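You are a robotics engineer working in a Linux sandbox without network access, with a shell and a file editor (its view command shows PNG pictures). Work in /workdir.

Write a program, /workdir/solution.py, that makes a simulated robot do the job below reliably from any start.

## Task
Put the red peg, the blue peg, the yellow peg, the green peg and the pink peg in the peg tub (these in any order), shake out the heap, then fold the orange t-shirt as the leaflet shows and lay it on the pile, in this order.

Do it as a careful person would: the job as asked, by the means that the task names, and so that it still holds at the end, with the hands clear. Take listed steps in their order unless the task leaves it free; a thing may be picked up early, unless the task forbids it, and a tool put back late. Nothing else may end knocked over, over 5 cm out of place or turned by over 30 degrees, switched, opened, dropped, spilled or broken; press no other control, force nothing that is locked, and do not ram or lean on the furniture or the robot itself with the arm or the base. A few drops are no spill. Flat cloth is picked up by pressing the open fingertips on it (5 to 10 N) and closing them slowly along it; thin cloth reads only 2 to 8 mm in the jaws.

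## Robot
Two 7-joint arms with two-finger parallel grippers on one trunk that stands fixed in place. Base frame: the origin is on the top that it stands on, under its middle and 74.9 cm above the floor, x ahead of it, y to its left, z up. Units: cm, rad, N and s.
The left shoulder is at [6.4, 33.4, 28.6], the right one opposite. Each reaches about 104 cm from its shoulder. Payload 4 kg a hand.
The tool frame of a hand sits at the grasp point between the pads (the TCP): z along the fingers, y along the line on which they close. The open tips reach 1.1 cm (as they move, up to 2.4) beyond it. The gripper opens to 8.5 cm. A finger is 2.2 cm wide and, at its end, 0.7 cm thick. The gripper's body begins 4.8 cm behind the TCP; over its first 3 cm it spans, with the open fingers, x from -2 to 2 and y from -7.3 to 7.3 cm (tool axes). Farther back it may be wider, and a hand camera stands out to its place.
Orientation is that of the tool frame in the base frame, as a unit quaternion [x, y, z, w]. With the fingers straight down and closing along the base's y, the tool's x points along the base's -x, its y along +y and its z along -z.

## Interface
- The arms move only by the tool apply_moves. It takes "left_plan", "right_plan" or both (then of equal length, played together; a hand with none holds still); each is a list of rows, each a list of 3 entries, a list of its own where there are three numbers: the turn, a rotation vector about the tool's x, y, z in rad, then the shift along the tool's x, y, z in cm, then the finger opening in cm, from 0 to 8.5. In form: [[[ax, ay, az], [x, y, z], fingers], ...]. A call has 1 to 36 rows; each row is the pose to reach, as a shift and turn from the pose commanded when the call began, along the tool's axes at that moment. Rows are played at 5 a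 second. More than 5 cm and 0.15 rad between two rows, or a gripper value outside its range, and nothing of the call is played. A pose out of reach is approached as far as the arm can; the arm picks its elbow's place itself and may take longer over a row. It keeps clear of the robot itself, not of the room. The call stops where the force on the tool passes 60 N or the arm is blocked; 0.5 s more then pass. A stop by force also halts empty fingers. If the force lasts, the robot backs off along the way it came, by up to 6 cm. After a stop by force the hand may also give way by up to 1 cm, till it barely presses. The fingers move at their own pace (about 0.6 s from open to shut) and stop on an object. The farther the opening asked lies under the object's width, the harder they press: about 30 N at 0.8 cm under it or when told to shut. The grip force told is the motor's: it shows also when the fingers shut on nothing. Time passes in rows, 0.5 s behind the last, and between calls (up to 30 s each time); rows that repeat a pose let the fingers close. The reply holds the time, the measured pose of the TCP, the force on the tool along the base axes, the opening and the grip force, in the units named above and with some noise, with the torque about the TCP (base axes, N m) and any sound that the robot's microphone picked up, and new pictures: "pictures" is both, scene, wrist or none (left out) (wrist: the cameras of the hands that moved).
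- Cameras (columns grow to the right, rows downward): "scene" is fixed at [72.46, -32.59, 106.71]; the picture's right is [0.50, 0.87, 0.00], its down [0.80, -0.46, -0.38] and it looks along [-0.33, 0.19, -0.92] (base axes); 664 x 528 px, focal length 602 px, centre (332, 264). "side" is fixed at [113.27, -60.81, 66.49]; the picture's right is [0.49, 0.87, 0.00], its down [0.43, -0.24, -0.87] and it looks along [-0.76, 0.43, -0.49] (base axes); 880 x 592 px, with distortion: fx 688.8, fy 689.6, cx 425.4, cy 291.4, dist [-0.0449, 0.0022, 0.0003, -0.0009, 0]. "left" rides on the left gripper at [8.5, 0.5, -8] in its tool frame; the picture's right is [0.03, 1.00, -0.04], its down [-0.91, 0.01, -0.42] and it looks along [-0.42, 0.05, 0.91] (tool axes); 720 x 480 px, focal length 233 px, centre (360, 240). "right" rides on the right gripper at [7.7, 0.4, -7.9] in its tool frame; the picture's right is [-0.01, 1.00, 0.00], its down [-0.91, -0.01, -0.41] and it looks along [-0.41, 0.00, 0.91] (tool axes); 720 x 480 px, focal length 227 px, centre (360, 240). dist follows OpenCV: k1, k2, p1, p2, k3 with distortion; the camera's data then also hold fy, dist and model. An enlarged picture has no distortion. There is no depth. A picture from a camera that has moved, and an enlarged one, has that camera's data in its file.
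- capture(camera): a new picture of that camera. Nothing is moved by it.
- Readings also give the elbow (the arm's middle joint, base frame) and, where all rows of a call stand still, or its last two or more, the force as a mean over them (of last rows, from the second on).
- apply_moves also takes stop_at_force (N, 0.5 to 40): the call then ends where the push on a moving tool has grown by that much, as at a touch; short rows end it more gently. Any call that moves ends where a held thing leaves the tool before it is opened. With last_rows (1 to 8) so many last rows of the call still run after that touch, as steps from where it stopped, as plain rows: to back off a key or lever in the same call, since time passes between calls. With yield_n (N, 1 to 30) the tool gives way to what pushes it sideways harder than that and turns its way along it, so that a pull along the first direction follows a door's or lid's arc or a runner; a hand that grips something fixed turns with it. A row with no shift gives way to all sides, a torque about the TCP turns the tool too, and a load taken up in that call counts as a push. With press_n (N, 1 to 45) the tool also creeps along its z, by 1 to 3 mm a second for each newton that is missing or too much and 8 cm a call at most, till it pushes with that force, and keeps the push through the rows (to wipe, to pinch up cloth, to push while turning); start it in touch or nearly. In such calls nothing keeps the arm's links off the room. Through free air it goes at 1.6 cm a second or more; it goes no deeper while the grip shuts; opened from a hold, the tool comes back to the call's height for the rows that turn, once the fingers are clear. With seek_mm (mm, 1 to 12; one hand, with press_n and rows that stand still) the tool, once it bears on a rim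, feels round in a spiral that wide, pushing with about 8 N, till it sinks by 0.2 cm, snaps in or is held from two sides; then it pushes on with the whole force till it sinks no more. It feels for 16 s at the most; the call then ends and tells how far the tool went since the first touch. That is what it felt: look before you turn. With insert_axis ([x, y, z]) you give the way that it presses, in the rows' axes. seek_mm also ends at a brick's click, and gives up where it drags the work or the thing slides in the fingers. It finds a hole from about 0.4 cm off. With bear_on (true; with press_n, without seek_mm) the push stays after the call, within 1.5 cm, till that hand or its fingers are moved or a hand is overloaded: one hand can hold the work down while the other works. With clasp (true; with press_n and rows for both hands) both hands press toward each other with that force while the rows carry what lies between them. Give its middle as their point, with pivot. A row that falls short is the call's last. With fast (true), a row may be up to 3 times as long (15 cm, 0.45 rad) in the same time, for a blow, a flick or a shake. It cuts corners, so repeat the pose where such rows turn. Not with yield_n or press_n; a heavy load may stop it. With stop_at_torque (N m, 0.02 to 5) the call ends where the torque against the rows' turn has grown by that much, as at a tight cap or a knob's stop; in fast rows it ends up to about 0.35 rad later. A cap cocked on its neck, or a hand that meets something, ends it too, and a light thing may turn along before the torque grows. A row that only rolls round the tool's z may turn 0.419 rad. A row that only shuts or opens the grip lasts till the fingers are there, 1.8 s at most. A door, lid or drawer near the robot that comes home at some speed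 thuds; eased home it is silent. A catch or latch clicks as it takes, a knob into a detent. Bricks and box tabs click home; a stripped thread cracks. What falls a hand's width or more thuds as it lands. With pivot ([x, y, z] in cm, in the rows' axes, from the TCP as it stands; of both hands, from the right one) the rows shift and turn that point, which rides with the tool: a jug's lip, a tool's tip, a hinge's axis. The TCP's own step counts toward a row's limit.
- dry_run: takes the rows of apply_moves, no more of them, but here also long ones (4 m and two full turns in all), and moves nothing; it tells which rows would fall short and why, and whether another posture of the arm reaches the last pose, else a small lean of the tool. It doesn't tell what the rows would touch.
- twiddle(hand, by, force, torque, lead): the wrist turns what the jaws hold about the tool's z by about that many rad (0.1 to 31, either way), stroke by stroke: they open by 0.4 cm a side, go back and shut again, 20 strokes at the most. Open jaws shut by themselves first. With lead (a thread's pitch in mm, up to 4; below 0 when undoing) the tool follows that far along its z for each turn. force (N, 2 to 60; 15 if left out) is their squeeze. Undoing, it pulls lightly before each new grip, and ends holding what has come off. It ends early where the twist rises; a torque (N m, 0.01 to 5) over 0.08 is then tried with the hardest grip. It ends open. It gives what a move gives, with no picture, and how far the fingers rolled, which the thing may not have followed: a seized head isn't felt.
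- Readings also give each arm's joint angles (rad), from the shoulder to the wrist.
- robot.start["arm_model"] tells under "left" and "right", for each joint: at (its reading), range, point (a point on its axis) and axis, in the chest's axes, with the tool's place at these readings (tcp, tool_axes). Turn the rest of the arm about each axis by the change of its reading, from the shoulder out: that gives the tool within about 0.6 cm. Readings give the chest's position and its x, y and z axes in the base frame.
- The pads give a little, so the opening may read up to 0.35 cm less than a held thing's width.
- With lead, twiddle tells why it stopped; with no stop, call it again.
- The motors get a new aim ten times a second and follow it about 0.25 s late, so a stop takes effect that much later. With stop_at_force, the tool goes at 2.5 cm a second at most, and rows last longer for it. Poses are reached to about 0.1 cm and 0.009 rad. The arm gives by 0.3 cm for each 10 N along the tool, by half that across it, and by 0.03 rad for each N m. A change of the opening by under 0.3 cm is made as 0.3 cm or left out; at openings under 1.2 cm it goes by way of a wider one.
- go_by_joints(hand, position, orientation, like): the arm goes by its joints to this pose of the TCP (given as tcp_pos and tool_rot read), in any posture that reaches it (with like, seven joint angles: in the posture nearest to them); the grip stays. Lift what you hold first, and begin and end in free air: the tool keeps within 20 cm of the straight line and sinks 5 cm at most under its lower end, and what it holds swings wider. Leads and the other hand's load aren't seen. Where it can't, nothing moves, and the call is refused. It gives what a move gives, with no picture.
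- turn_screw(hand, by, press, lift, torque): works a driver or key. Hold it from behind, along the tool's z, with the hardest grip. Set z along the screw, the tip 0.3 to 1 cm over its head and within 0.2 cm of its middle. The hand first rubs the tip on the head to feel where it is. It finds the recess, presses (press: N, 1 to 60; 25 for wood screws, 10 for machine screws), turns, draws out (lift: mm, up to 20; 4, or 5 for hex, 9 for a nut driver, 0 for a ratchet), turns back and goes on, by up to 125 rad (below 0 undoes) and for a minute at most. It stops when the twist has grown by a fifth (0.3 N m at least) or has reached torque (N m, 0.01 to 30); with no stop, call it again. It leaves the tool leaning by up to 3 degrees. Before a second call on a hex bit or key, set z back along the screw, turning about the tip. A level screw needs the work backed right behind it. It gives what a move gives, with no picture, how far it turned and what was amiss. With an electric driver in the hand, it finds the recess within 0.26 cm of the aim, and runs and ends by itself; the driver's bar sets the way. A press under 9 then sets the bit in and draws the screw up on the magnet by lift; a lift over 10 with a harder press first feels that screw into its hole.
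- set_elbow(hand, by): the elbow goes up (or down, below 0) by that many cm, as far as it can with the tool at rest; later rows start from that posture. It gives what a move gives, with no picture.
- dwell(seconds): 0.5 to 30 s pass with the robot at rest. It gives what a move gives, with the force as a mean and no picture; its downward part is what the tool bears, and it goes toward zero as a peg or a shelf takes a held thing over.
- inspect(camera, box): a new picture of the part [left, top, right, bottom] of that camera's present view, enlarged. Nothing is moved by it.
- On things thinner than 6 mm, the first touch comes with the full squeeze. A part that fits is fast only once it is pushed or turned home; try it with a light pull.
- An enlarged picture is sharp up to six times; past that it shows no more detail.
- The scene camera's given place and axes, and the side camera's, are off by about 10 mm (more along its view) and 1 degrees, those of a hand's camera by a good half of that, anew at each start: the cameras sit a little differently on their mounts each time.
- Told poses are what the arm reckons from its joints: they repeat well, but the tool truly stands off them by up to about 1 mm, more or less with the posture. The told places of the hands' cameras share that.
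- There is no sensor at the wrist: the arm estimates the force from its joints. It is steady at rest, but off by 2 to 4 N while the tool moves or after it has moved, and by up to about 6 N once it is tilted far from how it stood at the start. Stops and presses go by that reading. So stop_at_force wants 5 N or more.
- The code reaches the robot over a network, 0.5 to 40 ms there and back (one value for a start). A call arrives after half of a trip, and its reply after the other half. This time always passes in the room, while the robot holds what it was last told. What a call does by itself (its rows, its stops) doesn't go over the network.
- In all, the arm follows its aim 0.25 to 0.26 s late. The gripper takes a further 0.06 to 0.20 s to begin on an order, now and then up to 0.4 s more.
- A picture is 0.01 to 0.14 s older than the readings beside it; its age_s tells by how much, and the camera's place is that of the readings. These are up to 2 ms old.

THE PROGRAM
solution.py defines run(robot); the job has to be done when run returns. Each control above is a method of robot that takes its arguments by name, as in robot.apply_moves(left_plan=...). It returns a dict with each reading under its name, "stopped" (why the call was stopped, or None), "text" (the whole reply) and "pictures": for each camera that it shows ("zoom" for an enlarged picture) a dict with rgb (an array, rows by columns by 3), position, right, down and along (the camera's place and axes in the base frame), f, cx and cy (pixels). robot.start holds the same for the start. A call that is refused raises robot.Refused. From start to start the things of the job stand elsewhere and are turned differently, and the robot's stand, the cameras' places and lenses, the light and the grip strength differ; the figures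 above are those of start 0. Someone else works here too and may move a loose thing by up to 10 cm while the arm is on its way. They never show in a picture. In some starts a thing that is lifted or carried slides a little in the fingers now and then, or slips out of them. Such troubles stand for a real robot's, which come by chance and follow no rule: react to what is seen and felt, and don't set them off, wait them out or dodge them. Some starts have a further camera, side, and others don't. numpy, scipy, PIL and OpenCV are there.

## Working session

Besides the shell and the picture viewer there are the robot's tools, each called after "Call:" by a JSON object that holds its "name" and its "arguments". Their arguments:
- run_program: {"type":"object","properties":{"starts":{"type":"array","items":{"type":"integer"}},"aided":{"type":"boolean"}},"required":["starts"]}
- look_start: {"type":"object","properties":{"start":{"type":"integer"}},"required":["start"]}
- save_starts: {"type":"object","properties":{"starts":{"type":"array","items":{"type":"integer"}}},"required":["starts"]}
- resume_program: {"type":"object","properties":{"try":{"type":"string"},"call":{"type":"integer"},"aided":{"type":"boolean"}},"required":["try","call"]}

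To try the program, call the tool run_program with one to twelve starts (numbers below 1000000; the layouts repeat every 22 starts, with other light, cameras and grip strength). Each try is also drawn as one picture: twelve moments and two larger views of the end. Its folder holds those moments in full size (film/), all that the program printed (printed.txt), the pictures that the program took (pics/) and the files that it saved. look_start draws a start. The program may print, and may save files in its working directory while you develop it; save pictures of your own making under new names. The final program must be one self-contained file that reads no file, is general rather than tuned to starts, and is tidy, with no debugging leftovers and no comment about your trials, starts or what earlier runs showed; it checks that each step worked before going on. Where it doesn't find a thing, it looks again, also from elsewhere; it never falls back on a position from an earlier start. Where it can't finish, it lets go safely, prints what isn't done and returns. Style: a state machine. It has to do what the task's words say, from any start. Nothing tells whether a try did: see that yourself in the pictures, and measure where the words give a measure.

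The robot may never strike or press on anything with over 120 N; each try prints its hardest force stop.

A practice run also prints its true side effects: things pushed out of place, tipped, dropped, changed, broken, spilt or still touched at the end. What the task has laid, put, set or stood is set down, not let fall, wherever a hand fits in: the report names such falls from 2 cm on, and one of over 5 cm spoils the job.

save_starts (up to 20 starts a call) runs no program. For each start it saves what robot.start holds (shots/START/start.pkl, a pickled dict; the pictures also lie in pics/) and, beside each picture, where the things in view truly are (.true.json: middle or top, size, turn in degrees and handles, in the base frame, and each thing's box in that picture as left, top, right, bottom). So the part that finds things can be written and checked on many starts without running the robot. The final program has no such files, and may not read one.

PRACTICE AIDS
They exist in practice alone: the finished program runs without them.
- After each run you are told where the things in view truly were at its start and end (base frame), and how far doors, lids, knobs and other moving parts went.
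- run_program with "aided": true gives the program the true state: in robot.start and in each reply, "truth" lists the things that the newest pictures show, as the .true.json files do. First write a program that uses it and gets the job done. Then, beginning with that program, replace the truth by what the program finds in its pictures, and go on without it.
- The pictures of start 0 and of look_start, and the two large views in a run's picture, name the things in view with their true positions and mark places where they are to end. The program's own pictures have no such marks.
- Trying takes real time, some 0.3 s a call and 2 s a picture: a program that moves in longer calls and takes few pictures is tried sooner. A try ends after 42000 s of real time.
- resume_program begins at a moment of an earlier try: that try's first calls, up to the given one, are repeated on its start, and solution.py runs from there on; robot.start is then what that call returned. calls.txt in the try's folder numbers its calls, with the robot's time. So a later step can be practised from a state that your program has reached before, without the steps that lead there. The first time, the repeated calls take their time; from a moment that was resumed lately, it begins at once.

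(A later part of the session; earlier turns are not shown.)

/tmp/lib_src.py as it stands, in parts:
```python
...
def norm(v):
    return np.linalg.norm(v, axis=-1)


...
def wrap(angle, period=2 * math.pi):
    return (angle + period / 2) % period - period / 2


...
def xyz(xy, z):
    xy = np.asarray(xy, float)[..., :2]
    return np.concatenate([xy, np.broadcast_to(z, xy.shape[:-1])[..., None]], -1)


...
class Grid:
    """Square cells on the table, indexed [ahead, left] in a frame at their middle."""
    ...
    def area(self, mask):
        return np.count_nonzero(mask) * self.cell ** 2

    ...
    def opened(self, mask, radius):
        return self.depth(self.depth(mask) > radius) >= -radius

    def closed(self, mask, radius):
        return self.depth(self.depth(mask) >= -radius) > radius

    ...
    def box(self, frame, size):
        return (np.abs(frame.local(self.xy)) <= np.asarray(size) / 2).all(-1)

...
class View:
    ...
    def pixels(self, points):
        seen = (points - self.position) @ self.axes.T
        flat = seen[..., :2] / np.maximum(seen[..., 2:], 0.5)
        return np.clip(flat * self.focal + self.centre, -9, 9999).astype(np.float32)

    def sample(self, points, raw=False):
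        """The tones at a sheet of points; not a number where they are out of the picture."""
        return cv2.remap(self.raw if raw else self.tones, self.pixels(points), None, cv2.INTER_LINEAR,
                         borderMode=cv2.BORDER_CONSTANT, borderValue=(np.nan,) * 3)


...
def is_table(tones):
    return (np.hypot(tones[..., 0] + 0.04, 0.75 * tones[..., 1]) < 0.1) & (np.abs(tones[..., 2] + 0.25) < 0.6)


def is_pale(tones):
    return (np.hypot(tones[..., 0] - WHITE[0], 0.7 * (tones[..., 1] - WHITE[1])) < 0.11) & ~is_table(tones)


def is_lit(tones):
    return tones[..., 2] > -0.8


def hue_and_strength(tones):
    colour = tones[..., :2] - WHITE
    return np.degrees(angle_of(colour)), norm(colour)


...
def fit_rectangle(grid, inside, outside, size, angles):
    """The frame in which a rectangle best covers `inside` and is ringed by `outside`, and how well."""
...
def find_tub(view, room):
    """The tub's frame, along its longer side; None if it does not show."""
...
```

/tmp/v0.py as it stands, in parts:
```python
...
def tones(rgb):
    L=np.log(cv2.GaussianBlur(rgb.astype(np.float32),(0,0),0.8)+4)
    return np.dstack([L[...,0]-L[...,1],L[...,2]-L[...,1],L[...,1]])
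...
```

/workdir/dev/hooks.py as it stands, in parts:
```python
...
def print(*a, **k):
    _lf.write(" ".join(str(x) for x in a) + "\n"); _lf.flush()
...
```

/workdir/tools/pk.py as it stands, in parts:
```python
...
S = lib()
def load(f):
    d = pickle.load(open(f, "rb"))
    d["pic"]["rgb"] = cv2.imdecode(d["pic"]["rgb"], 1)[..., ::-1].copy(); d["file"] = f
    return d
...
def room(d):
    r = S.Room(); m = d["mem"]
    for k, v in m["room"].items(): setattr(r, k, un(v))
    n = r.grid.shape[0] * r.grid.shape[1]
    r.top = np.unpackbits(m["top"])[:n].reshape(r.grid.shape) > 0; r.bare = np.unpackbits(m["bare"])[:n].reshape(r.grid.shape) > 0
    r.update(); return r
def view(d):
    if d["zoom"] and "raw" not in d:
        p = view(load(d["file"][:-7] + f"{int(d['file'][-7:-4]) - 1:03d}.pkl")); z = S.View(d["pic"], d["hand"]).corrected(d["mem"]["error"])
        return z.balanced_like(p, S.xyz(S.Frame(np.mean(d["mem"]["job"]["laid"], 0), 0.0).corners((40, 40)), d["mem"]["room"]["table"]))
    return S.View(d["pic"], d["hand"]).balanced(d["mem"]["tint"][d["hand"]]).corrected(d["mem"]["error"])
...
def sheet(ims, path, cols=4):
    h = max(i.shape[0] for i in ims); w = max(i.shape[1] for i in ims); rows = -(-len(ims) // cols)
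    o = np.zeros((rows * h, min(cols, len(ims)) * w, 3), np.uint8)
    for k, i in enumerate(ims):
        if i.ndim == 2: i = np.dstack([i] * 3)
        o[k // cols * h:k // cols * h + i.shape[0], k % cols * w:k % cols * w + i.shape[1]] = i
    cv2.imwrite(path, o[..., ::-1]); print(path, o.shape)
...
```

View /workdir/view/a.png

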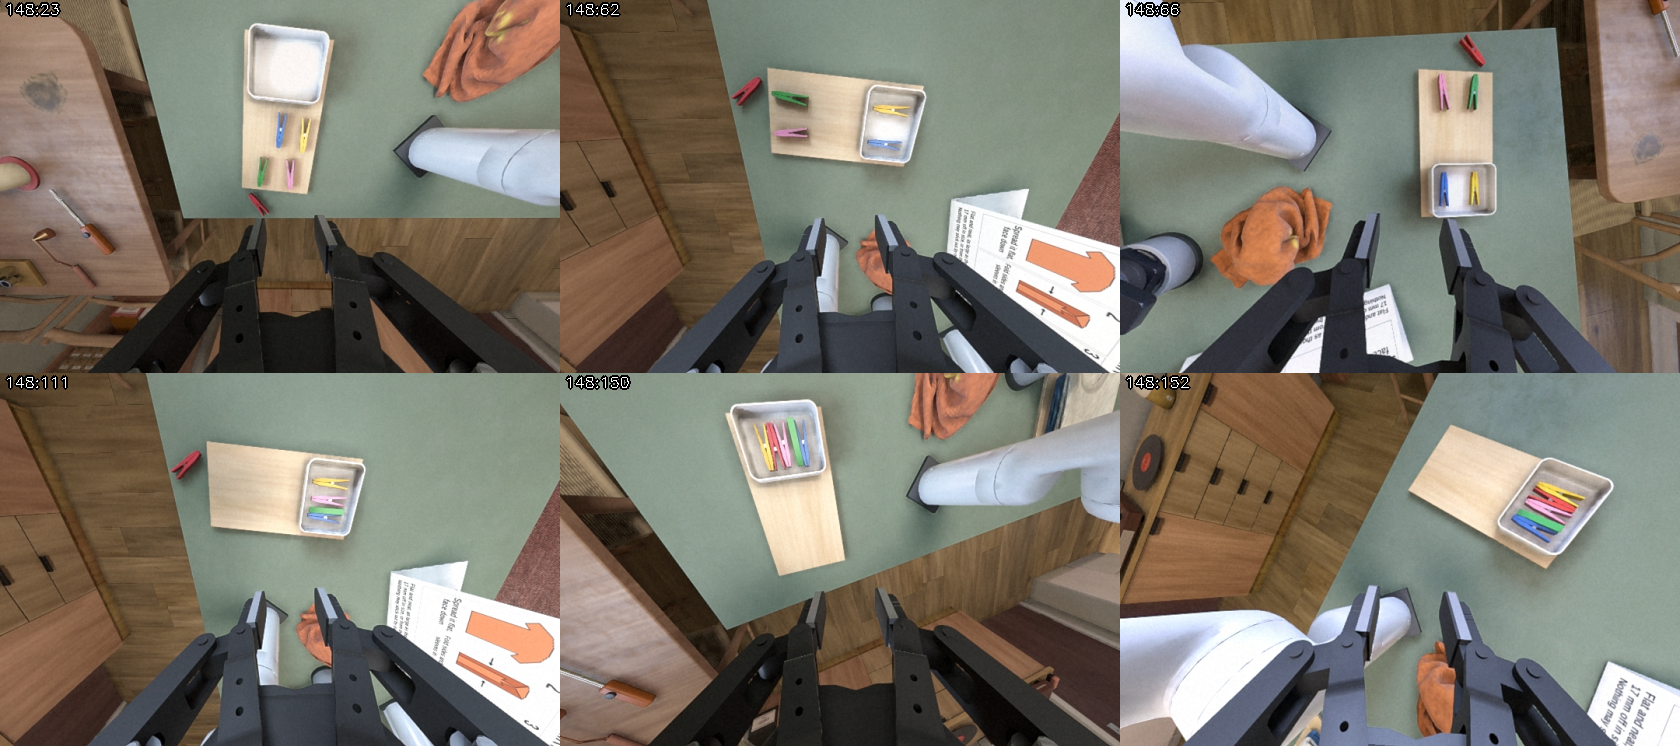

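```bash
cd /workdir && cat tools/rebuild.py; cat tools/pk.py; ls tools; cat dev/src/22_eyes.py
```

```text
"""rebuild the state of a final-build try from its pictures"""
import sys,json,math; sys.path.insert(0,'/workdir/tools')
from fake import *
def picture(run,s,n):
    f=glob.glob(f'/workdir/runs/{run:03d}_start{s}/pics/{n:03d}_*.png')[0]
    p=json.load(open(f[:-4]+'.json')); p['rgb']=cv2.imread(f)[...,::-1].copy(); return p,f[:-4].split('_')[-1]
def numbers(run,s): return [int(os.path.basename(f)[:3]) for f in sorted(glob.glob(f'/workdir/runs/{run:03d}_start{s}/pics/*.png')) if not os.path.basename(f).startswith('000')]
class Try:
    def __init__(t,run,s,table):
        t.run,t.s=run,s; t.rb=Fake(); j=t.j=S.Job(t.rb); r=j.room; N=numbers(run,s)
        for h in S.HANDS: j.arms.grip[h]=4.0; j.arms.unwind(h,[*S.REST[h],S.azimuth(h,S.REST[h]),0,0])
        c=f'/tmp/try_{run}_{s}.pkl'
        if os.path.exists(c):
            d,j.eyes.tint,j.eyes.error=pickle.load(open(c,'rb')); r.__dict__.update(d)
        else:
            j.views=[S.View(*picture(run,s,n)) for n in N[:6]]; j.eyes.balance(j.views); j.eyes.calibrate(j.views); r.survey(j.views); r.table=table
            v=t.view(N[6]); r.tub=S.find_tub(v,r) or r.tub; r.board=S.find_board(v,r,r.board) or r.board; r.update()
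            pickle.dump((r.__dict__,j.eyes.tint,j.eyes.error),open(c,'wb'))
    def view(t,n):
        p,h=picture(t.run,t.s,n); return S.View(p,h).balanced(t.j.eyes.tint[h]).corrected(t.j.eyes.error)
    def aim(t,v):
        h,w=v.rgb.shape[:2]; ray=np.r_[(np.array([w/2,h/2])-v.centre)/v.focal,1]@v.axes; return (v.position+ray*(0-v.position[2])/ray[2])[:2]
    def shirt(t,n,height=0.8):
        p=t.view(n-1); z=S.View(picture(t.run,t.s,n)[0],p.hand).corrected(t.j.eyes.error); c=t.aim(z); r=t.j.room
        z.balanced_like(p,S.xyz(S.Frame(c,0.).corners((26,26)),r.table))
        t.j.shirt=S.Shirt(z,r,S.Grid(S.Frame(c,0.),(72,72),0.125),height); return t.j.shirt
    def pile(t,n):
        v=t.view(n); r=t.j.room; p=S.find_pile(v,r,S.Frame(v.position[:2],0.))
        if p: r.pile=p; r.update()
        return p
"""helpers to load saved pictures of runs"""
import sys, glob, pickle, types, os
import numpy as np, cv2
def lib():
    src = "".join(open(f).read() for f in sorted(glob.glob("/workdir/dev/src/*.py")))
    open("/tmp/lib_src.py", "w").write(src)
    m = types.ModuleType("sol"); sys.modules["sol"] = m
    exec(compile(src, "/tmp/lib_src.py", "exec"), m.__dict__)
    return m
S = lib()
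def load(f):
    d = pickle.load(open(f, "rb"))
    d["pic"]["rgb"] = cv2.imdecode(d["pic"]["rgb"], 1)[..., ::-1].copy(); d["file"] = f
    return d
def files(run, s): return sorted(glob.glob(f"/workdir/runs/{run:03d}_start{s}/p[0-9]*.pkl"))
def un(v): return S.Frame(v[1], v[2]) if isinstance(v, tuple) and len(v) == 3 and isinstance(v[0], str) and v[0] == "F" else v
def room(d):
    r = S.Room(); m = d["mem"]
    for k, v in m["room"].items(): setattr(r, k, un(v))
    n = r.grid.shape[0] * r.grid.shape[1]
    r.top = np.unpackbits(m["top"])[:n].reshape(r.grid.shape) > 0; r.bare = np.unpackbits(m["bare"])[:n].reshape(r.grid.shape) > 0
    r.update(); return r
def view(d):
    if d["zoom"] and "raw" not in d:
        p = view(load(d["file"][:-7] + f"{int(d['file'][-7:-4]) - 1:03d}.pkl")); z = S.View(d["pic"], d["hand"]).corrected(d["mem"]["error"])
        return z.balanced_like(p, S.xyz(S.Frame(np.mean(d["mem"]["job"]["laid"], 0), 0.0).corners((40, 40)), d["mem"]["room"]["table"]))
    return S.View(d["pic"], d["hand"]).balanced(d["mem"]["tint"][d["hand"]]).corrected(d["mem"]["error"])
def ortho(d, centre, size, cell, z, v=None):
    """top view: +x up, +y left"""
    v = v or view(d); g = S.Grid(S.Frame(np.array(centre[:2], float), np.pi), size, cell)
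    im = cv2.remap(v.rgb, v.pixels(S.xyz(g.xy, z)), None, cv2.INTER_AREA if False else cv2.INTER_LINEAR)
    px = lambda p: tuple(int(round(c)) for c in g.index(np.array(p[:2], float))[::-1])
    return im, px
def sheet(ims, path, cols=4):
    h = max(i.shape[0] for i in ims); w = max(i.shape[1] for i in ims); rows = -(-len(ims) // cols)
    o = np.zeros((rows * h, min(cols, len(ims)) * w, 3), np.uint8)
    for k, i in enumerate(ims):
        if i.ndim == 2: i = np.dstack([i] * 3)
        o[k // cols * h:k // cols * h + i.shape[0], k % cols * w:k % cols * w + i.shape[1]] = i
    cv2.imwrite(path, o[..., ::-1]); print(path, o.shape)
def label(im, t, at=(4, 14), c=(255, 255, 255)):
    cv2.putText(im, t, at, 0, 0.5, (0, 0, 0), 3); cv2.putText(im, t, at, 0, 0.5, c, 1)
def marks(im, px, d):
    t = d["truth"].get("orange t-shirt")
    if t:
        for k, c in enumerate(t["own_corners"]): cv2.circle(im, px(c), 4, (0, 0, 255) if k < 2 else (0, 160, 0), 1); label(im, "HhCc"[k], px(c))
        cv2.circle(im, px(t["neck"]), 4, (0, 0, 0), 1); label(im, "N", px(t["neck"]))
def shirt(d):
    v = view(d); r = room(d)
    c = (v.position + v.axes[2] * (r.table - v.position[2]) / v.axes[2][2])[:2]
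    t = d["truth"].get("orange t-shirt"); c = np.mean(d["mem"]["job"]["laid"], 0)
    return S.Shirt(v, r, S.Grid(S.Frame(np.array(c[:2], float), 0.0), (76, 76), 0.125))
def zooms(run, s): return [d for d in map(load, files(run, s)) if d["zoom"]]
bed.py
blank.py
boardcheck.py
calls.py
cam.py
carry.py
chain.py
cl.sh
colours.py
dbg.py
dry.py
ed.py
ends.py
expo.py
fake.py
fan.py
final.py
gain.py
gaps.py
last.py
layreg.py
lays.py
lb.py
leaf.py
lg.py
mkrooms.py
montage.py
moved.py
mr.py
names.py
neck.py
outl.py
ov.py
pegcheck.py
percheck.py
pick.py
pilecheck.py
piles.py
pinches.py
pk.py
raw.py
rebuild.py
regress.py
rep.sh
seat.py
seq.py
skew.py
skew2.py
slides.py
slip.py
st.sh
state.py
strips.py
styles.py
surv.py
survp.py
swjump.py
tmp.py
tones.py
tr.py
truth.py
widths.py
zs.py
class Eyes:
    """The hand cameras, with what their own pictures tell of how they sit on their brackets."""

    def __init__(self, arms):
        self.arms = arms
        self.tint = dict.fromkeys(HANDS, np.zeros(3))
        self.glare = dict.fromkeys(HANDS, 0.0)
        self.error = np.zeros((2, 6))
        self.last_used = None

    def take(self, hand):
        self.last_used = hand
        picture = self.arms.call("capture", camera=hand)["pictures"][hand]
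        return View(picture, hand).balanced(self.tint[hand]).corrected(self.error)

    def enlarge(self, view, points):
        """A sharper picture of the part of a view that shows the four points."""
        pixels, size = view.pixels(points), view.rgb.shape[1::-1]
        low, high = np.clip(pixels.min(0) - 8, 0, size), np.clip(pixels.max(0) + 8, 0, size)
        reply = self.arms.call("inspect", camera=view.hand, box=[int(v) for v in (*low, *high)])
        return View(reply["pictures"]["zoom"], view.hand).corrected(self.error).balanced_like(view, points)

    def balance(self, views):
        """Find the table's colour for each camera: the greenest of those that cover much of the space before the robot."""
        space, edges = xyz(np.stack(np.mgrid[0:100, -45:50], -1), 0.0), np.arange(-0.6, 0.3, 0.01)
        for hand in HANDS:
            own = [view for view in views if view.hand == hand]
            tones = np.concatenate([view.sample(space, raw=True).reshape(-1, 3) for view in own])
            tones = tones[(tones[:, 2] > 4.1) & (tones[:, 2] < math.log(256))]
            counts = ndimage.gaussian_filter(np.histogram2d(tones[:, 0], tones[:, 1], [edges, edges])[0], 1.5)
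            peaks = np.argwhere((counts == ndimage.maximum_filter(counts, 7)) & (counts >= 0.3 * counts.max()))
            self.tint[hand] = np.array([*edges[peaks[0]] + 0.005, 5.2])
            brightness = np.median([view.balanced(self.tint[hand]).tint[2] for view in own])
            self.glare[hand] = over(brightness, math.log(215))

    def calibrate(self, views):
        """Shift and turn each camera on its bracket till the rays to marks seen in two views meet."""
        marks = [view.marks() for view in views]
        pairs = [(i, j, *marks[i][0][best.queryIdx], *marks[j][0][best.trainIdx])
                 for i, j in itertools.combinations(range(len(views)), 2) if min(len(marks[i][0]), len(marks[j][0])) > 2
                 for best, second in cv2.BFMatcher().knnMatch(marks[i][1], marks[j][1], k=2)
                 if best.distance < 0.8 * second.distance]

        def misses(error, pairs):
            for view in views:
                view.corrected(error.reshape(2, 6))
            places, axes = np.array([v.position for v in views]), np.array([v.axes for v in views])
            i, j = pairs[:, :2].astype(int).T
            a, b = np.einsum("ni,nij->nj", pairs[:, 2:5], axes[i]), np.einsum("ni,nij->nj", pairs[:, 5:], axes[j])
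            base, normal = places[j] - places[i], np.cross(a, b)
            depths = np.stack([(np.cross(base, ray) * normal).sum(1) for ray in (b, a)], 1) / (norm(normal)[:, None] ** 2 + 1e-9)
            sound = (depths.min(1) > 18) & (depths.max(1) < 250) & (norm(normal) > 0.1)
            return views[0].focal * (base * unit(normal)).sum(1) / (norm(depths) + 1e-9), sound

        def residuals(error, scale):
            miss = misses(error, pairs)[0]
            return np.r_[np.sign(miss) * np.sqrt(np.log1p((miss / scale) ** 2)), error / 0.6]

        pairs = np.reshape(pairs, (-1, 8))
        miss, sound = misses(self.error, pairs)
        pairs = pairs[sound & (np.abs(miss) < 12)]
        for scale in (3.0, 1.0, 0.4) if len(pairs) > 60 else ():
            self.error = least_squares(residuals, self.error.ravel(), args=(scale,)).x.reshape(2, 6)
        for view in views:
            view.corrected(self.error)
```

```bash
cd /workdir && cat dev/src/20_view.py; sed -n 1,192p dev/src/25_room.py
```

```text
# ---------------------------------------------------------------- pictures

class Grid:
    """Square cells on the table, indexed [ahead, left] in a frame at their middle."""

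    def __init__(self, frame, size, cell):
        self.frame, self.cell = frame, cell
        self.shape = tuple(int(round(s / cell)) for s in size)
        self.middle = (np.array(self.shape) - 1) / 2
        self.xy = self.place(np.stack(np.indices(self.shape), -1))

    def place(self, index):
        return self.frame.world((np.asarray(index) - self.middle) * self.cell)

    def index(self, xy):
        return self.frame.local(np.asarray(xy)[..., :2]) / self.cell + self.middle

    def at(self, cells, xy):
        index = np.clip(np.rint(self.index(xy)), 0, np.array(self.shape) - 1).astype(int)
        return cells[index[..., 0], index[..., 1]]

    def area(self, mask):
        return np.count_nonzero(mask) * self.cell ** 2

    def depth(self, mask):
        """How far each cell lies inside the mask; below zero outside it."""
        inner, outer = (cv2.distanceTransform(m.astype(np.uint8), cv2.DIST_L2, 5) for m in (mask, ~mask))
        return (np.minimum(inner, 1e4) - np.minimum(outer, 1e4)) * self.cell

    def opened(self, mask, radius):
        return self.depth(self.depth(mask) > radius) >= -radius

    def closed(self, mask, radius):
        return self.depth(self.depth(mask) >= -radius) > radius

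    def blobs(self, mask, least):
        """The mask's connected parts of at least that area, the largest first."""
        _, labels, stats, _ = cv2.connectedComponentsWithStats(mask.astype(np.uint8), connectivity=4)
        areas = stats[1:, cv2.CC_STAT_AREA] * self.cell ** 2
        return [labels == k + 1 for k in np.argsort(-areas) if areas[k] >= least]

    def hull(self, points):
        """The cells that lie between these points."""
        hull = cv2.convexHull(np.rint(self.index(points)[:, ::-1]).astype(np.int32))
        return cv2.fillConvexPoly(np.zeros(self.shape, np.uint8), hull, 1) > 0

    def box(self, frame, size):
        return (np.abs(frame.local(self.xy)) <= np.asarray(size) / 2).all(-1)

    def rectangle(self, mask):
        """The tightest rectangle round the mask: a frame along its longer side, and its size."""
        a, b, c, _ = self.place(cv2.boxPoints(cv2.minAreaRect(np.argwhere(mask).astype(np.float32))))
        long, short = sorted((b - a, c - b), key=norm, reverse=True)
        return Frame((a + c) / 2, float(angle_of(long))), np.array([norm(long), norm(short)]) + self.cell


class View:
    """One picture. Its tones are log(red/green), log(blue/green) and log(green), less the table's."""

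    def __init__(self, picture, hand):
        self.hand = hand
        self.rgb = np.ascontiguousarray(picture["rgb"], np.uint8)
        self.position = np.asarray(picture["position"], float)
        self.axes = np.array([picture["right"], picture["down"], picture["along"]], float)
        self.told = self.position, self.axes
        self.focal = float(picture["f"])
        self.centre = np.array([picture["cx"], picture["cy"]]) - 0.5
        red, green, blue = cv2.split(cv2.log(cv2.GaussianBlur(self.rgb.astype(np.float32), (0, 0), 0.7) + 4))
        self.tones = self.raw = cv2.merge([red - green, blue - green, green])
        self.tint = np.zeros(3, np.float32)
        self.red_clipped = red > math.log(254)
        self.burnt_out = self.red_clipped & (np.minimum(green, blue) > math.log(240))

    def balanced(self, guess):
        """Take the table's tones, which are about the given ones, as the zero of the tones.

        Where the red is clipped, the blue tells whether wood, the table or something white shows.
        """
        tones = self.raw[::5, ::5].reshape(-1, 3)
        tones = tones[(norm(tones[:, :2] - guess[:2]) < 0.04) & (tones[:, 2] > 4.1)]
        self.tint = np.float32(np.median(tones, 0) if len(tones) > 300 else guess)
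        self.tones = self.raw - self.tint
        red, blue, _ = self.tones[self.red_clipped].T
        self.tones[self.red_clipped, 0] = np.maximum(red, np.interp(blue, (-0.08, -0.03, 0.025, 0.055), (0.2, 0, 0, WHITE[0])))
        self.tones[self.burnt_out, :2] = WHITE
        return self

    def balanced_like(self, other, corners):
        """Balance a picture that has a colour cast of its own by another view of the same four-sided patch."""
        patch = np.linspace(np.linspace(*corners[:2], 30), np.linspace(*corners[:1:-1], 30), 30)
        return self.balanced(np.nanmedian(self.sample(patch) - other.sample(patch), (0, 1)))

    def corrected(self, errors):
        """Apply this camera's shift (cm) and turn (degrees) from where it is told to be."""
        error, (position, axes) = errors[HANDS.index(self.hand)], self.told
        self.position = position + error[:3] @ axes
        self.axes = Rotation.from_rotvec(np.radians(error[3:])).as_matrix() @ axes
        return self

    def marks(self):
        """Rays, in the camera's axes, to spots that can be told apart, and their descriptions."""
        sift = cv2.SIFT_create(1200, contrastThreshold=0.015)
        spots, looks = sift.detectAndCompute(cv2.cvtColor(self.rgb, cv2.COLOR_RGB2GRAY), None)
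        return unit(xyz((np.reshape([spot.pt for spot in spots], (-1, 2)) - 0.25 - self.centre) / self.focal, 1.0)), looks

    def pixels(self, points):
        seen = (points - self.position) @ self.axes.T
        flat = seen[..., :2] / np.maximum(seen[..., 2:], 0.5)
        return np.clip(flat * self.focal + self.centre, -9, 9999).astype(np.float32)

    def sample(self, points, raw=False):
        """The tones at a sheet of points; not a number where they are out of the picture."""
        return cv2.remap(self.raw if raw else self.tones, self.pixels(points), None, cv2.INTER_LINEAR,
                         borderMode=cv2.BORDER_CONSTANT, borderValue=(np.nan,) * 3)


WHITE = np.array([0.13, 0.06])


def is_table(tones):
    return (np.hypot(tones[..., 0] + 0.04, 0.75 * tones[..., 1]) < 0.1) & (np.abs(tones[..., 2] + 0.25) < 0.6)


def is_pale(tones):
    return (np.hypot(tones[..., 0] - WHITE[0], 0.7 * (tones[..., 1] - WHITE[1])) < 0.11) & ~is_table(tones)


def is_lit(tones):
    return tones[..., 2] > -0.8


def hue_and_strength(tones):
    colour = tones[..., :2] - WHITE
    return np.degrees(angle_of(colour)), norm(colour)


def redness(tones):
    """How much redder than the table an orange colour is; zero for other colours."""
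    hue, _ = hue_and_strength(tones)
    return np.where((hue > -62) & (hue < 15) & (tones[..., 2] > -2.2), tones[..., 0], 0.0)


def orange_cells(grid, red):
    """The cells that are about as red as the reddest broad patch."""
    ranked, least = np.sort(red[grid.opened(red > 0.35, 1.2)]), round(80 / grid.cell ** 2)
    return red > (0.62 * ranked[-least] if len(ranked) >= least else np.inf)


# ---------------------------------------------------------------- the things on the table

LEAFLET, LEAFLET_TOP, LEAFLET_RIDGE = (42.0, 19.3), 26.5, 3.7
PILE_BOARD, PILE, PILE_TOP, FULL_PILE_TOP = (26.0, 21.0), (22.9, 18.9), 5.1, 9.5
PEG_BOARD, BOARD_TOP = (32.0, 17.0), 0.9
TUB, TUB_FLOOR, TUB_TOP = (14.0, 11.0), 1.3, 4.5
PEG_LENGTH, PEG_TOP = 7.4, 1.2
# Each peg's hue, and by how much its colour stands out at the least.
PEG_COLOURS = {"red": (-3, 0.3), "pink": (27, 0.17), "blue": (130, 0.33), "green": (-148, 0.3), "yellow": (-84, 0.16)}
POSTS = ((0.0, 0.0), (6.0, 33.0), (6.0, -33.0))


def fit_rectangle(grid, inside, outside, size, angles):
    """The frame in which a rectangle best covers `inside` and is ringed by `outside`, and how well."""
    cells = np.rint(np.asarray(size)[::-1] / grid.cell / 2 - 0.5).astype(int) * 2 + 1
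    wider = cells + 2 * round(2.0 / grid.cell)
    maps = np.dstack([inside, outside]).astype(np.float32)
    fits = []
    for angle in angles:
        turn = cv2.getRotationMatrix2D(tuple(grid.middle[::-1]), -math.degrees(angle - grid.frame.angle), 1)
        turned = cv2.warpAffine(maps, turn, grid.shape[::-1])
        core, whole = (cv2.boxFilter(turned, -1, tuple(map(int, n)), normalize=False, borderType=cv2.BORDER_CONSTANT)
                       for n in (cells, wider))
        score = core[..., 0] / cells.prod() + 0.5 * (whole - core)[..., 1] / (wider.prod() - cells.prod())
        best = np.argwhere(score >= score.max() - 1e-3)
        best = best[norm(best - best[0]) * grid.cell < 4].mean(0)
        fits.append((Frame(Frame(grid.frame.origin, angle).world((best - grid.middle) * grid.cell), angle),
                     score.max() / 1.5))
    return max(fits, key=lambda fit: fit[1])


class Room:
    """The table and what stands on it."""

    def __init__(self):
        self.grid = Grid(Frame(np.array([45.0, 0.0]), 0.0), (190, 190), 1.0)
        self.table = -0.4
        self.top = np.ones(self.grid.shape, bool)
        self.bare = self.top
        self.leaflet = self.pile = self.board = self.tub = self.heap = None
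        self.supposed = {}
        self.update()

    def survey(self, views):
        """Find the table's top, and each thing by the patch of the top that it hides in every view."""
        grid = self.grid

        def share(test, height):
            tones = [view.sample(xyz(grid.xy, self.table + height)) for view in views]
            return sum(test(t) * is_lit(t) for t in tones) / np.maximum(sum(is_lit(t) for t in tones), 1)

        green = share(is_table, 0.0)
        parts = grid.blobs(grid.opened(green > 0.55, 2.0), 150)
        if not parts:
            return False
        joined = grid.blobs((grid.depth(np.any(parts, 0)) > -7) | grid.opened(green > 0.2, 2.0), 150)[0]
        self.top = grid.box(*grid.rectangle(np.any(parts, 0) & joined))
        self.bare = grid.opened(green > 0, 1.5) & self.top
        hidden = self.top & ~self.bare
        orange = hidden & (share(lambda tones: redness(tones) > 0.3, 2.0) > 0.7)
        heaps = grid.blobs(orange_cells(grid, share(redness, 2.0) * orange), 60)
        self.heap = grid.xy[heaps[0]].mean(0) if heaps else None
        pale, heap = share(is_pale, 3.5), heaps[0] if heaps else 0
        looks = {PEG_BOARD: 1 - 0.25 * pale, PILE_BOARD: 0.75 + 0.25 * pale, LEAFLET: 0.75 + 0.25 * pale}

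        def explain(left, sizes):
            choices = [(0.0, {})]
            for size in sizes:
                frame, score = fit_rectangle(grid, left * looks[size], self.bare, size, np.radians(np.arange(0, 180, 4)))
                if score > 0.6:
                    rest, frames = explain(left * ~grid.box(frame, size), sizes - {size})
                    choices.append((score + rest, {size: frame, **frames}))
            return max(choices, key=lambda choice: choice[0])

        self.board, self.pile, self.leaflet = map(explain(hidden * (1 - 0.5 * heap), set(looks))[1].get, looks)
        if self.leaflet and heaps:
            self.leaflet = self._fit_leaflet(views)
        self.tub = self.board
        self.update()
        return all(thing is not None for thing in (self.leaflet, self.pile, self.board, self.heap))

    def _fit_leaflet(self, views):
        """The frame, facing the heap, in which the table shows just outside the leaflet's edges and not within them."""
        edges = []
        for grown in (-0.5, 1.0):
            half = np.divide(LEAFLET, 2) + grown
            gable = np.array([(0, -half[1], 0), (0, LEAFLET_RIDGE, LEAFLET_TOP + grown), (0, half[1], 0)])
            near, far = (gable + (end * half[0], 0, self.table) for end in (-1, 1))
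            edges.extend(np.linspace(np.r_[near, near[:2], far[:2]], np.r_[far, near[1:], far[1:]], 12).reshape(-1, 3))
        edges, weights = np.array(edges), np.repeat([1.0, -1.0], len(edges) // 2)
        best = replace(self.leaflet, angle=self.leaflet.angle + math.pi * (self.leaflet.local(self.heap)[1] > 0))
        for step in (2.0, 0.6):
            frames = [Frame(best.world((u * step, v * step)), best.angle + deg(1.5 * turn * step))
                      for u, v, turn in itertools.product(range(-4, 5), range(-4, 5), range(-2, 3))]
            points = np.array([xyz(frame.world(edges[:, :2]), edges[:, 2]) for frame in frames])
            best = frames[np.argmin(sum(is_table(view.sample(points)) @ weights for view in views)
                                    + [0.1 * norm(frame.origin - self.leaflet.origin) for frame in frames])]
        return best

    @contextmanager
    def as_if(self, **frames):
        """Plan as if the pile, the board or the tub stood in these frames, or were not there where one is None."""
        before, self.supposed = self.supposed, {**self.supposed, **frames}
        self.update()
        try:
            yield
        finally:
            self.supposed = before
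            self.update()

    def update(self):
        """Work out the heights of things, the distances from them and the space left for cloth."""
        grid = self.grid
        pile, board, tub = (self.supposed.get(name, getattr(self, name)) for name in ("pile", "board", "tub"))
        self.floor = np.zeros(grid.shape)
        if board:
            self.floor[grid.box(board, PEG_BOARD)] = BOARD_TOP
        self.heights = np.zeros(grid.shape)
        if pile:
            self.heights[grid.box(pile, PILE_BOARD)] = BOARD_TOP
            self.heights[grid.box(pile, PILE)] = FULL_PILE_TOP
        if tub:
            self.heights[grid.box(tub, TUB)] = TUB_TOP
        if self.leaflet:
            side, half = self.leaflet.local(grid.xy)[..., 1], LEAFLET[1] / 2 + 1
            roof = np.interp(side, [-half, LEAFLET_RIDGE - 1, LEAFLET_RIDGE + 1, half], [1, LEAFLET_TOP, LEAFLET_TOP, 1])
            self.heights = np.where(grid.box(self.leaflet, np.add(LEAFLET, 1)), roof, self.heights)
        posts = np.min([norm(grid.xy - post) for post in POSTS], 0)
        self.clear = np.minimum(grid.depth(self.heights == 0), posts - 6.0)
        self.inland = grid.depth(self.top)
        self.levels = np.array([h for h in np.arange(2.0, LEAFLET_TOP + 1, 2.5) if (self.heights >= h).any()])
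        self.gaps = np.dstack([np.zeros(grid.shape + (0,))] + [over(grid.depth(self.heights < h), 0.5) for h in self.levels])

    def distance(self, points):
        """How far points are from the things on the table and from the trunk."""
        rise = over(points[..., 2:] - self.table - self.levels)
        things = np.hypot(self.grid.at(self.gaps, points), rise).min(-1, initial=99.0)
        return np.minimum(things, norm(points[..., :2]) - np.where(points[..., 2] < 14, 5.5, 3.5))

    def surface(self, xy):
        """The height of what cloth would lie on at these places."""
        tops = ((self.board, PEG_BOARD, BOARD_TOP), (self.pile, PILE_BOARD, BOARD_TOP), (self.pile, PILE, PILE_TOP))
        return self.table + np.max([top * (np.abs(frame.local(xy)) < np.add(size, 0.4) / 2).all(-1) for frame, size, top in tops], 0)

    def highest(self, xy, within):
        """The height of the tallest thing near any of these places."""
        near = self.grid.at(self.gaps, xy).reshape(-1, len(self.levels) or 1).min(0, initial=99.0) < within
        return self.table + max([0.0, *self.levels[near[:len(self.levels)]]])


def find_pile(view, room, near):
    """The pile's frame, pointing to its collar; None if it does not show."""
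    def cream_patches(grid):
        tones = view.sample(xyz(grid.xy, room.table + PILE_TOP - 0.8))
        cream = is_pale(tones) & (tones[..., 2] > -0.25) & room.grid.at(room.inland > -6, grid.xy)
        return tones, cream, grid.blobs(grid.opened(grid.closed(cream, 0.5), 3.0), 200)

    wide, fits = Grid(near, (90, 90), 0.5), []
    taken = wide.box(room.leaflet, LEAFLET) | wide.box(room.board, PEG_BOARD)
    for patch in cream_patches(wide)[2]:
        grid = Grid(Frame(wide.xy[patch].mean(0), 0.0), (44, 44), 0.25)
        tones, cream, _ = cream_patches(grid)
        white = norm(tones[..., :2] - WHITE) < 0.01
        cream &= white | (norm(tones[..., :2] - np.nanmedian(tones[wide.at(patch, grid.xy) & ~white], 0)[:2]) < 0.06)
        frame = grid.frame
        for turns in (np.arange(-90, 90, 6), np.arange(-4, 5)):
            frame, score = fit_rectangle(grid, cream, ~cream, np.subtract(PILE, 1.2), frame.angle + np.radians(turns))
        shade = cv2.morphologyEx(cv2.GaussianBlur(np.nan_to_num(tones[..., 2]), (0, 0), 1.5), cv2.MORPH_BLACKHAT,
                                 np.ones((17, 17), np.uint8))
        if score > 0.75 and wide.area(patch) < 750 and wide.area(patch & taken) < 100:
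            fits.append((score, max((replace(frame, angle=frame.angle + a) for a in (0, math.pi)),
                                    key=lambda f: shade[grid.box(replace(f, origin=f.world((6.5, 0))), (7, 11))].mean())))
    return max(fits, key=lambda fit: fit[0], default=(0, None))[1]


def find_pile_board(view, room, near, top):
    """The frame of the board under a pile of that height. It is the given one, unless the table shows there."""
    frame, eye = near, view.position
    corners = np.concatenate([xyz(room.pile.corners(PILE), room.table + z) for z in (BOARD_TOP, top)]) - eye
    hidden = eye + corners * (room.table + 0.6 - eye[2]) / corners[:, 2:]
    for size, turns in (((42, 37), np.arange(-40, 41, 4)), ((32, 27), np.arange(-3, 3.1, 0.5))):
        grid = Grid(frame, size, 0.2)
        tones = view.sample(xyz(grid.xy, room.table + 0.6))
        if grid.area(is_table(tones) & grid.box(frame, np.subtract(PILE_BOARD, 0.4))) < 6:
            break
        wood = is_lit(tones) & (hue_and_strength(tones)[1] < 0.5) & (room.grid.at(room.inland, grid.xy) > 2)
        wood &= ~(grid.hull(hidden) | grid.box(room.leaflet, np.add(LEAFLET, 14)) | grid.box(room.board, PEG_BOARD))
        board = np.where(is_table(tones), 0.0, 0.75 + 0.25 * wood) + 0.05 * grid.box(near, PILE_BOARD)
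        frame = fit_rectangle(grid, board, 0 * board, PILE_BOARD, frame.angle + np.radians(turns))[0]
    return frame
```

```bash
cd /workdir && cat > tools/tubdbg.py <<'E'
import sys; sys.path.insert(0,'/workdir/tools')
from pk import *
from scipy import ndimage
ims=[]
for a in sys.argv[1:]:
    r,s,cs=a.split(':')
    for c in cs.split(','):
        d=load(f'/workdir/runs/{int(r):03d}_start{s}/p{int(c):03d}.pkl'); v=view(d); room_=room(d)
        grid=S.Grid(room_.tub,(46,46),0.2); P=S.xyz(grid.xy,room_.table+S.TUB_TOP); tones=v.sample(P)
        wood=~S.is_table(tones)&S.is_lit(tones)&grid.box(room_.board,S.PEG_BOARD)&~grid.box(room_.tub,S.TUB)
        w=np.percentile(tones[wood,1],30) if wood.any() else np.nan
        steel=S.is_pale(tones)&S.is_lit(tones)&(tones[...,1]>w+0.11)
        inn=grid.box(room_.tub,S.TUB)
        print(s,c,d.get('state'),'wood',np.round(np.nanmedian(tones[wood],0),2),round(w,2),'tub',np.round(np.nanpercentile(tones[inn],[25,50,75],axis=0),2).tolist(),S.find_tub(v,room_))
        im=cv2.remap(v.rgb,v.pixels(P),None,cv2.INTER_LINEAR); ims.append(im); m=im.copy(); m[steel]=(0,0,255); ims.append(m)
sheet(ims,'/workdir/view/a.png',8)
E
python3 tools/tubdbg.py 51:148:18,51,54,71,92,125,127,129; python3 - <<'E'
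import sys; sys.path.insert(0,'/workdir/tools')
from pk import *
d=load('/workdir/runs/051_start148/p125.pkl'); print(d.keys()); print(d['truth'].get('peg tub')); print(d['mem']['job'].keys())
E
```

```text
148 18 choose_peg wood [ 0.15 -0.03  0.29] -0.05 tub [[0.13, -0.05, 0.2], [0.18, -0.03, 0.33], [0.2, 0.06, 0.39]] Frame(origin=array([40.79990884, 43.24452837]), angle=np.float64(0.593411945678072))
148 51 choose_peg wood [ 0.19 -0.04  0.23] -0.05 tub [[0.08, 0.05, 0.19], [0.12, 0.08, 0.3], [0.14, 0.13, 0.43]] None
148 54 choose_peg wood [ 0.2  -0.06  0.32] -0.08 tub [[0.1, 0.01, 0.04], [0.14, 0.06, 0.21], [0.16, 0.1, 0.37]] Frame(origin=array([41.023586  , 42.91291334]), angle=np.float64(0.593411945678072))
148 71 choose_peg wood [ 0.19 -0.04  0.26] -0.05 tub [[0.08, 0.05, 0.14], [0.13, 0.09, 0.23], [0.15, 0.15, 0.31]] None
148 92 choose_peg wood [ 0.18 -0.03  0.26] -0.04 tub [[0.07, 0.04, 0.13], [0.12, 0.08, 0.22], [0.15, 0.14, 0.3]] None
148 125 choose_peg wood [ 0.18 -0.04  0.38] -0.05 tub [[0.07, 0.04, 0.07], [0.12, 0.08, 0.18], [0.16, 0.15, 0.28]] None
148 127 choose_peg wood [ 0.2  -0.07  0.32] -0.08 tub [[0.1, -0.01, -0.09], [0.15, 0.05, 0.07], [0.18, 0.11, 0.18]] None
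148 129 choose_peg wood [ 0.18 -0.04  0.37] -0.05 tub [[0.08, 0.02, 0.0], [0.13, 0.08, 0.13], [0.16, 0.14, 0.24]] None
/workdir/view/a.png (460, 1840, 3)
dict_keys(['pic', 'hand', 'truth', 'state', 'zoom', 'mem', 'file'])
{'name': 'peg tub', 'centre': [41.1, 43.1, 1.7], 'size': [14.0, 11.0, 3.6], 'yaw': -145.0, 'tilt': 0, 'foot_top_z': [-0.1, 3.5], 'call': 125}
dict_keys(['undone', 'visits', 'stowed', 'peg_places', 'peg_in_hand', 'laid', 'frame', 'cover', 'after_pile', 'widest'])
```

View /workdir/view/a.png

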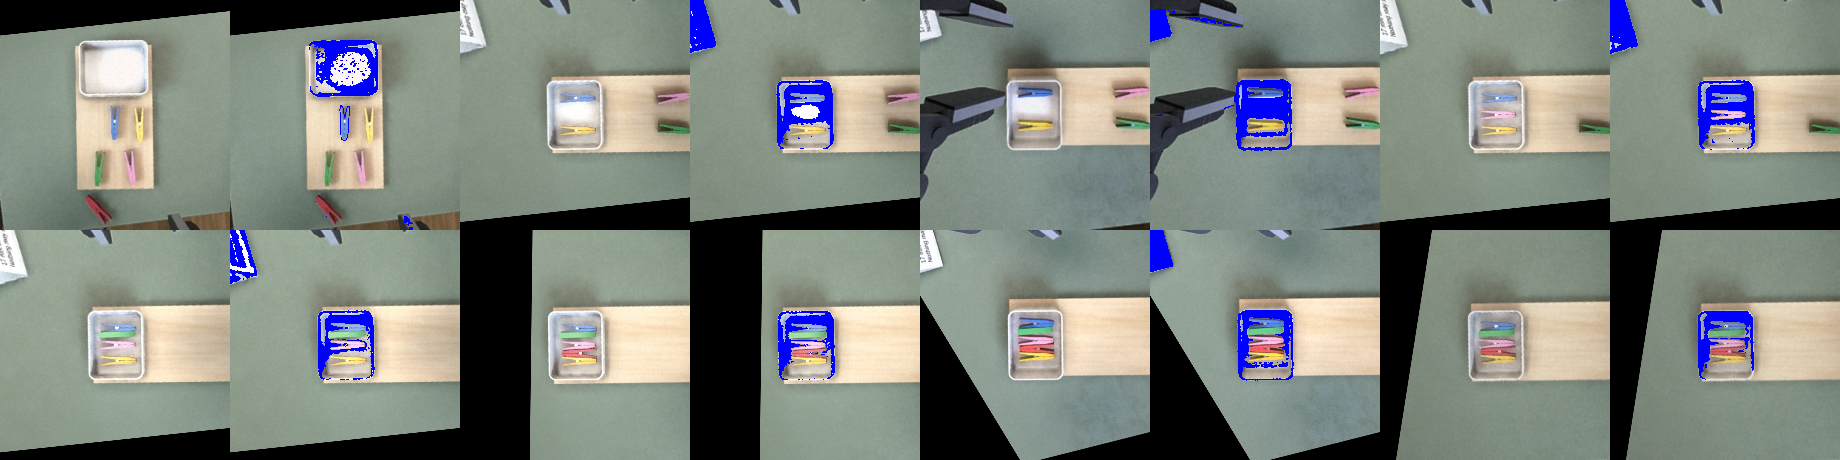

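```bash
cd /workdir && nproc && free -g | head -2 && python3 - <<'E'
import glob,collections
c=collections.Counter(f.split('/')[1][:3] for f in glob.glob('runs/*/p[0-9]*.pkl')); print(sorted(c.items()))
E
```

```text
2
               total        used        free      shared  buff/cache   available
Mem:               3           0           3           0           0           3
[('025', 23), ('026', 431), ('027', 943), ('028', 1046), ('029', 701), ('030', 621), ('031', 290), ('032', 760), ('034', 752), ('035', 799), ('036', 767), ('037', 858), ('038', 6), ('039', 8), ('041', 4), ('042', 6), ('043', 720), ('044', 216), ('045', 124), ('046', 735), ('047', 641), ('051', 295)]
```

```bash
cd /workdir && cat > tools/tubreg.py <<'E'
import sys,time; sys.path.insert(0,'/workdir/tools')
from pk import *
from scipy import ndimage
from multiprocessing import Pool
cv2.setNumThreads(1)
def tub(view, room, var):
    grid = S.Grid(room.tub, (46, 46), 0.2)
    tones = view.sample(S.xyz(grid.xy, room.table + S.TUB_TOP))
    wood = ~S.is_table(tones) & S.is_lit(tones) & grid.box(room.board, S.PEG_BOARD) & ~grid.box(room.tub, S.TUB)
    if grid.area(wood) < 20: return None,0
    steel = S.is_pale(tones) & S.is_lit(tones) & (tones[..., 1] > np.percentile(tones[wood, 1], 30) + (0.11 if var<2 else 0.085))
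    if var in (0,2): steel = ndimage.binary_fill_holes(grid.closed(grid.opened(steel, 0.25), 0.8))
    else: steel = grid.opened(ndimage.binary_fill_holes(grid.closed(steel, 0.8)), 0.6)
    unsure = ~steel & (~S.is_lit(tones) | (S.hue_and_strength(tones)[1] > 0.45))
    frame = room.tub
    for turns in (np.arange(-90, 90, 6), np.arange(-4, 5)):
        frame, score = S.fit_rectangle(grid, steel + 0.6 * unsure, ~steel, S.TUB, frame.angle + np.radians(turns))
    return frame,score
def one(f):
    try:
        d=pickle.load(open(f,'rb'))
        if d.get('state') not in ('choose_peg','carry_peg','stow_peg') or not d.get('truth') or 'peg tub' not in d['truth']: return None
        d=load(f); t=d['truth']['peg tub']; v=view(d); r=room(d); out=[]
        for var in range(4):
            fr,sc=tub(v,r,var)
            out.append((sc, np.linalg.norm(fr.origin-t['centre'][:2]) if fr else 99, abs(np.degrees(S.wrap(fr.angle-np.radians(t['yaw']),np.pi))) if fr else 99))
        return f,d['state'],out
    except Exception as e: return None
if __name__=='__main__':
    fs=[f for r in sys.argv[1:] for f in sorted(glob.glob(f'/workdir/runs/{int(r):03d}_*/p[0-9]*.pkl'))]
    R=[r for r in Pool(2).map(one,fs,16) if r]; pickle.dump(R,open('/tmp/tubreg.pkl','wb'))
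    for st in ('choose_peg','carry_peg','stow_peg'):
        A=np.array([r[2] for r in R if r[1]==st])
        if not len(A): continue
        for var in range(4):
            a=A[:,var]; ok=a[:,0]>0.8
            print(st,var,len(a),'miss',(~ok).sum(),'err50/95/max',np.round(np.percentile(a[ok,1],[50,95,100]),2),'ang',np.round(np.percentile(a[ok,2],[50,95,100]),1),'>1.2cm',(a[ok,1]>1.2).sum(), 'score5',np.round(np.percentile(a[:,0],[1,5]),2))
E
time python3 tools/tubreg.py 36 37 43 46 47 51
```

```text
choose_peg 0 524 miss 41 err50/95/max [0.15 0.3  0.54] ang [1. 2. 3.] >1.2cm 0 score5 [0.6  0.73]
choose_peg 1 524 miss 30 err50/95/max [0.16 0.43 2.07] ang [ 1.  2. 90.] >1.2cm 1 score5 [0.64 0.78]
choose_peg 2 524 miss 7 err50/95/max [0.17 0.38 0.8 ] ang [1. 2. 4.] >1.2cm 0 score5 [0.7  0.93]
choose_peg 3 524 miss 6 err50/95/max [0.21 0.49 1.55] ang [1. 2. 4.] >1.2cm 1 score5 [0.71 0.93]
carry_peg 0 67 miss 8 err50/95/max [ 0.23  0.88 18.19] ang [1.  2.1 8. ] >1.2cm 2 score5 [0.69 0.72]
carry_peg 1 67 miss 4 err50/95/max [ 0.23  1.71 17.8 ] ang [ 1.  2. 89.] >1.2cm 4 score5 [0.72 0.77]
carry_peg 2 67 miss 6 err50/95/max [ 0.23  0.86 18.19] ang [1. 2. 8.] >1.2cm 2 score5 [0.73 0.78]
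carry_peg 3 67 miss 0 err50/95/max [ 0.24  1.09 17.8 ] ang [ 1.  2. 89.] >1.2cm 3 score5 [0.82 0.85]
stow_peg 0 292 miss 13 err50/95/max [ 0.27  0.58 18.06] ang [ 1.  2. 90.] >1.2cm 7 score5 [0.71 0.81]
stow_peg 1 292 miss 6 err50/95/max [ 0.26  0.58 17.31] ang [ 1.  2. 89.] >1.2cm 5 score5 [0.75 0.86]
stow_peg 2 292 miss 8 err50/95/max [ 0.29  0.59 17.83] ang [ 1.  2. 86.] >1.2cm 6 score5 [0.76 0.82]
stow_peg 3 292 miss 3 err50/95/max [ 0.29  0.65 17.36] ang [ 1.  2. 86.] >1.2cm 4 score5 [0.81 0.87]
real	1m29.260s
user	2m43.290s
sys	0m4.190s
```

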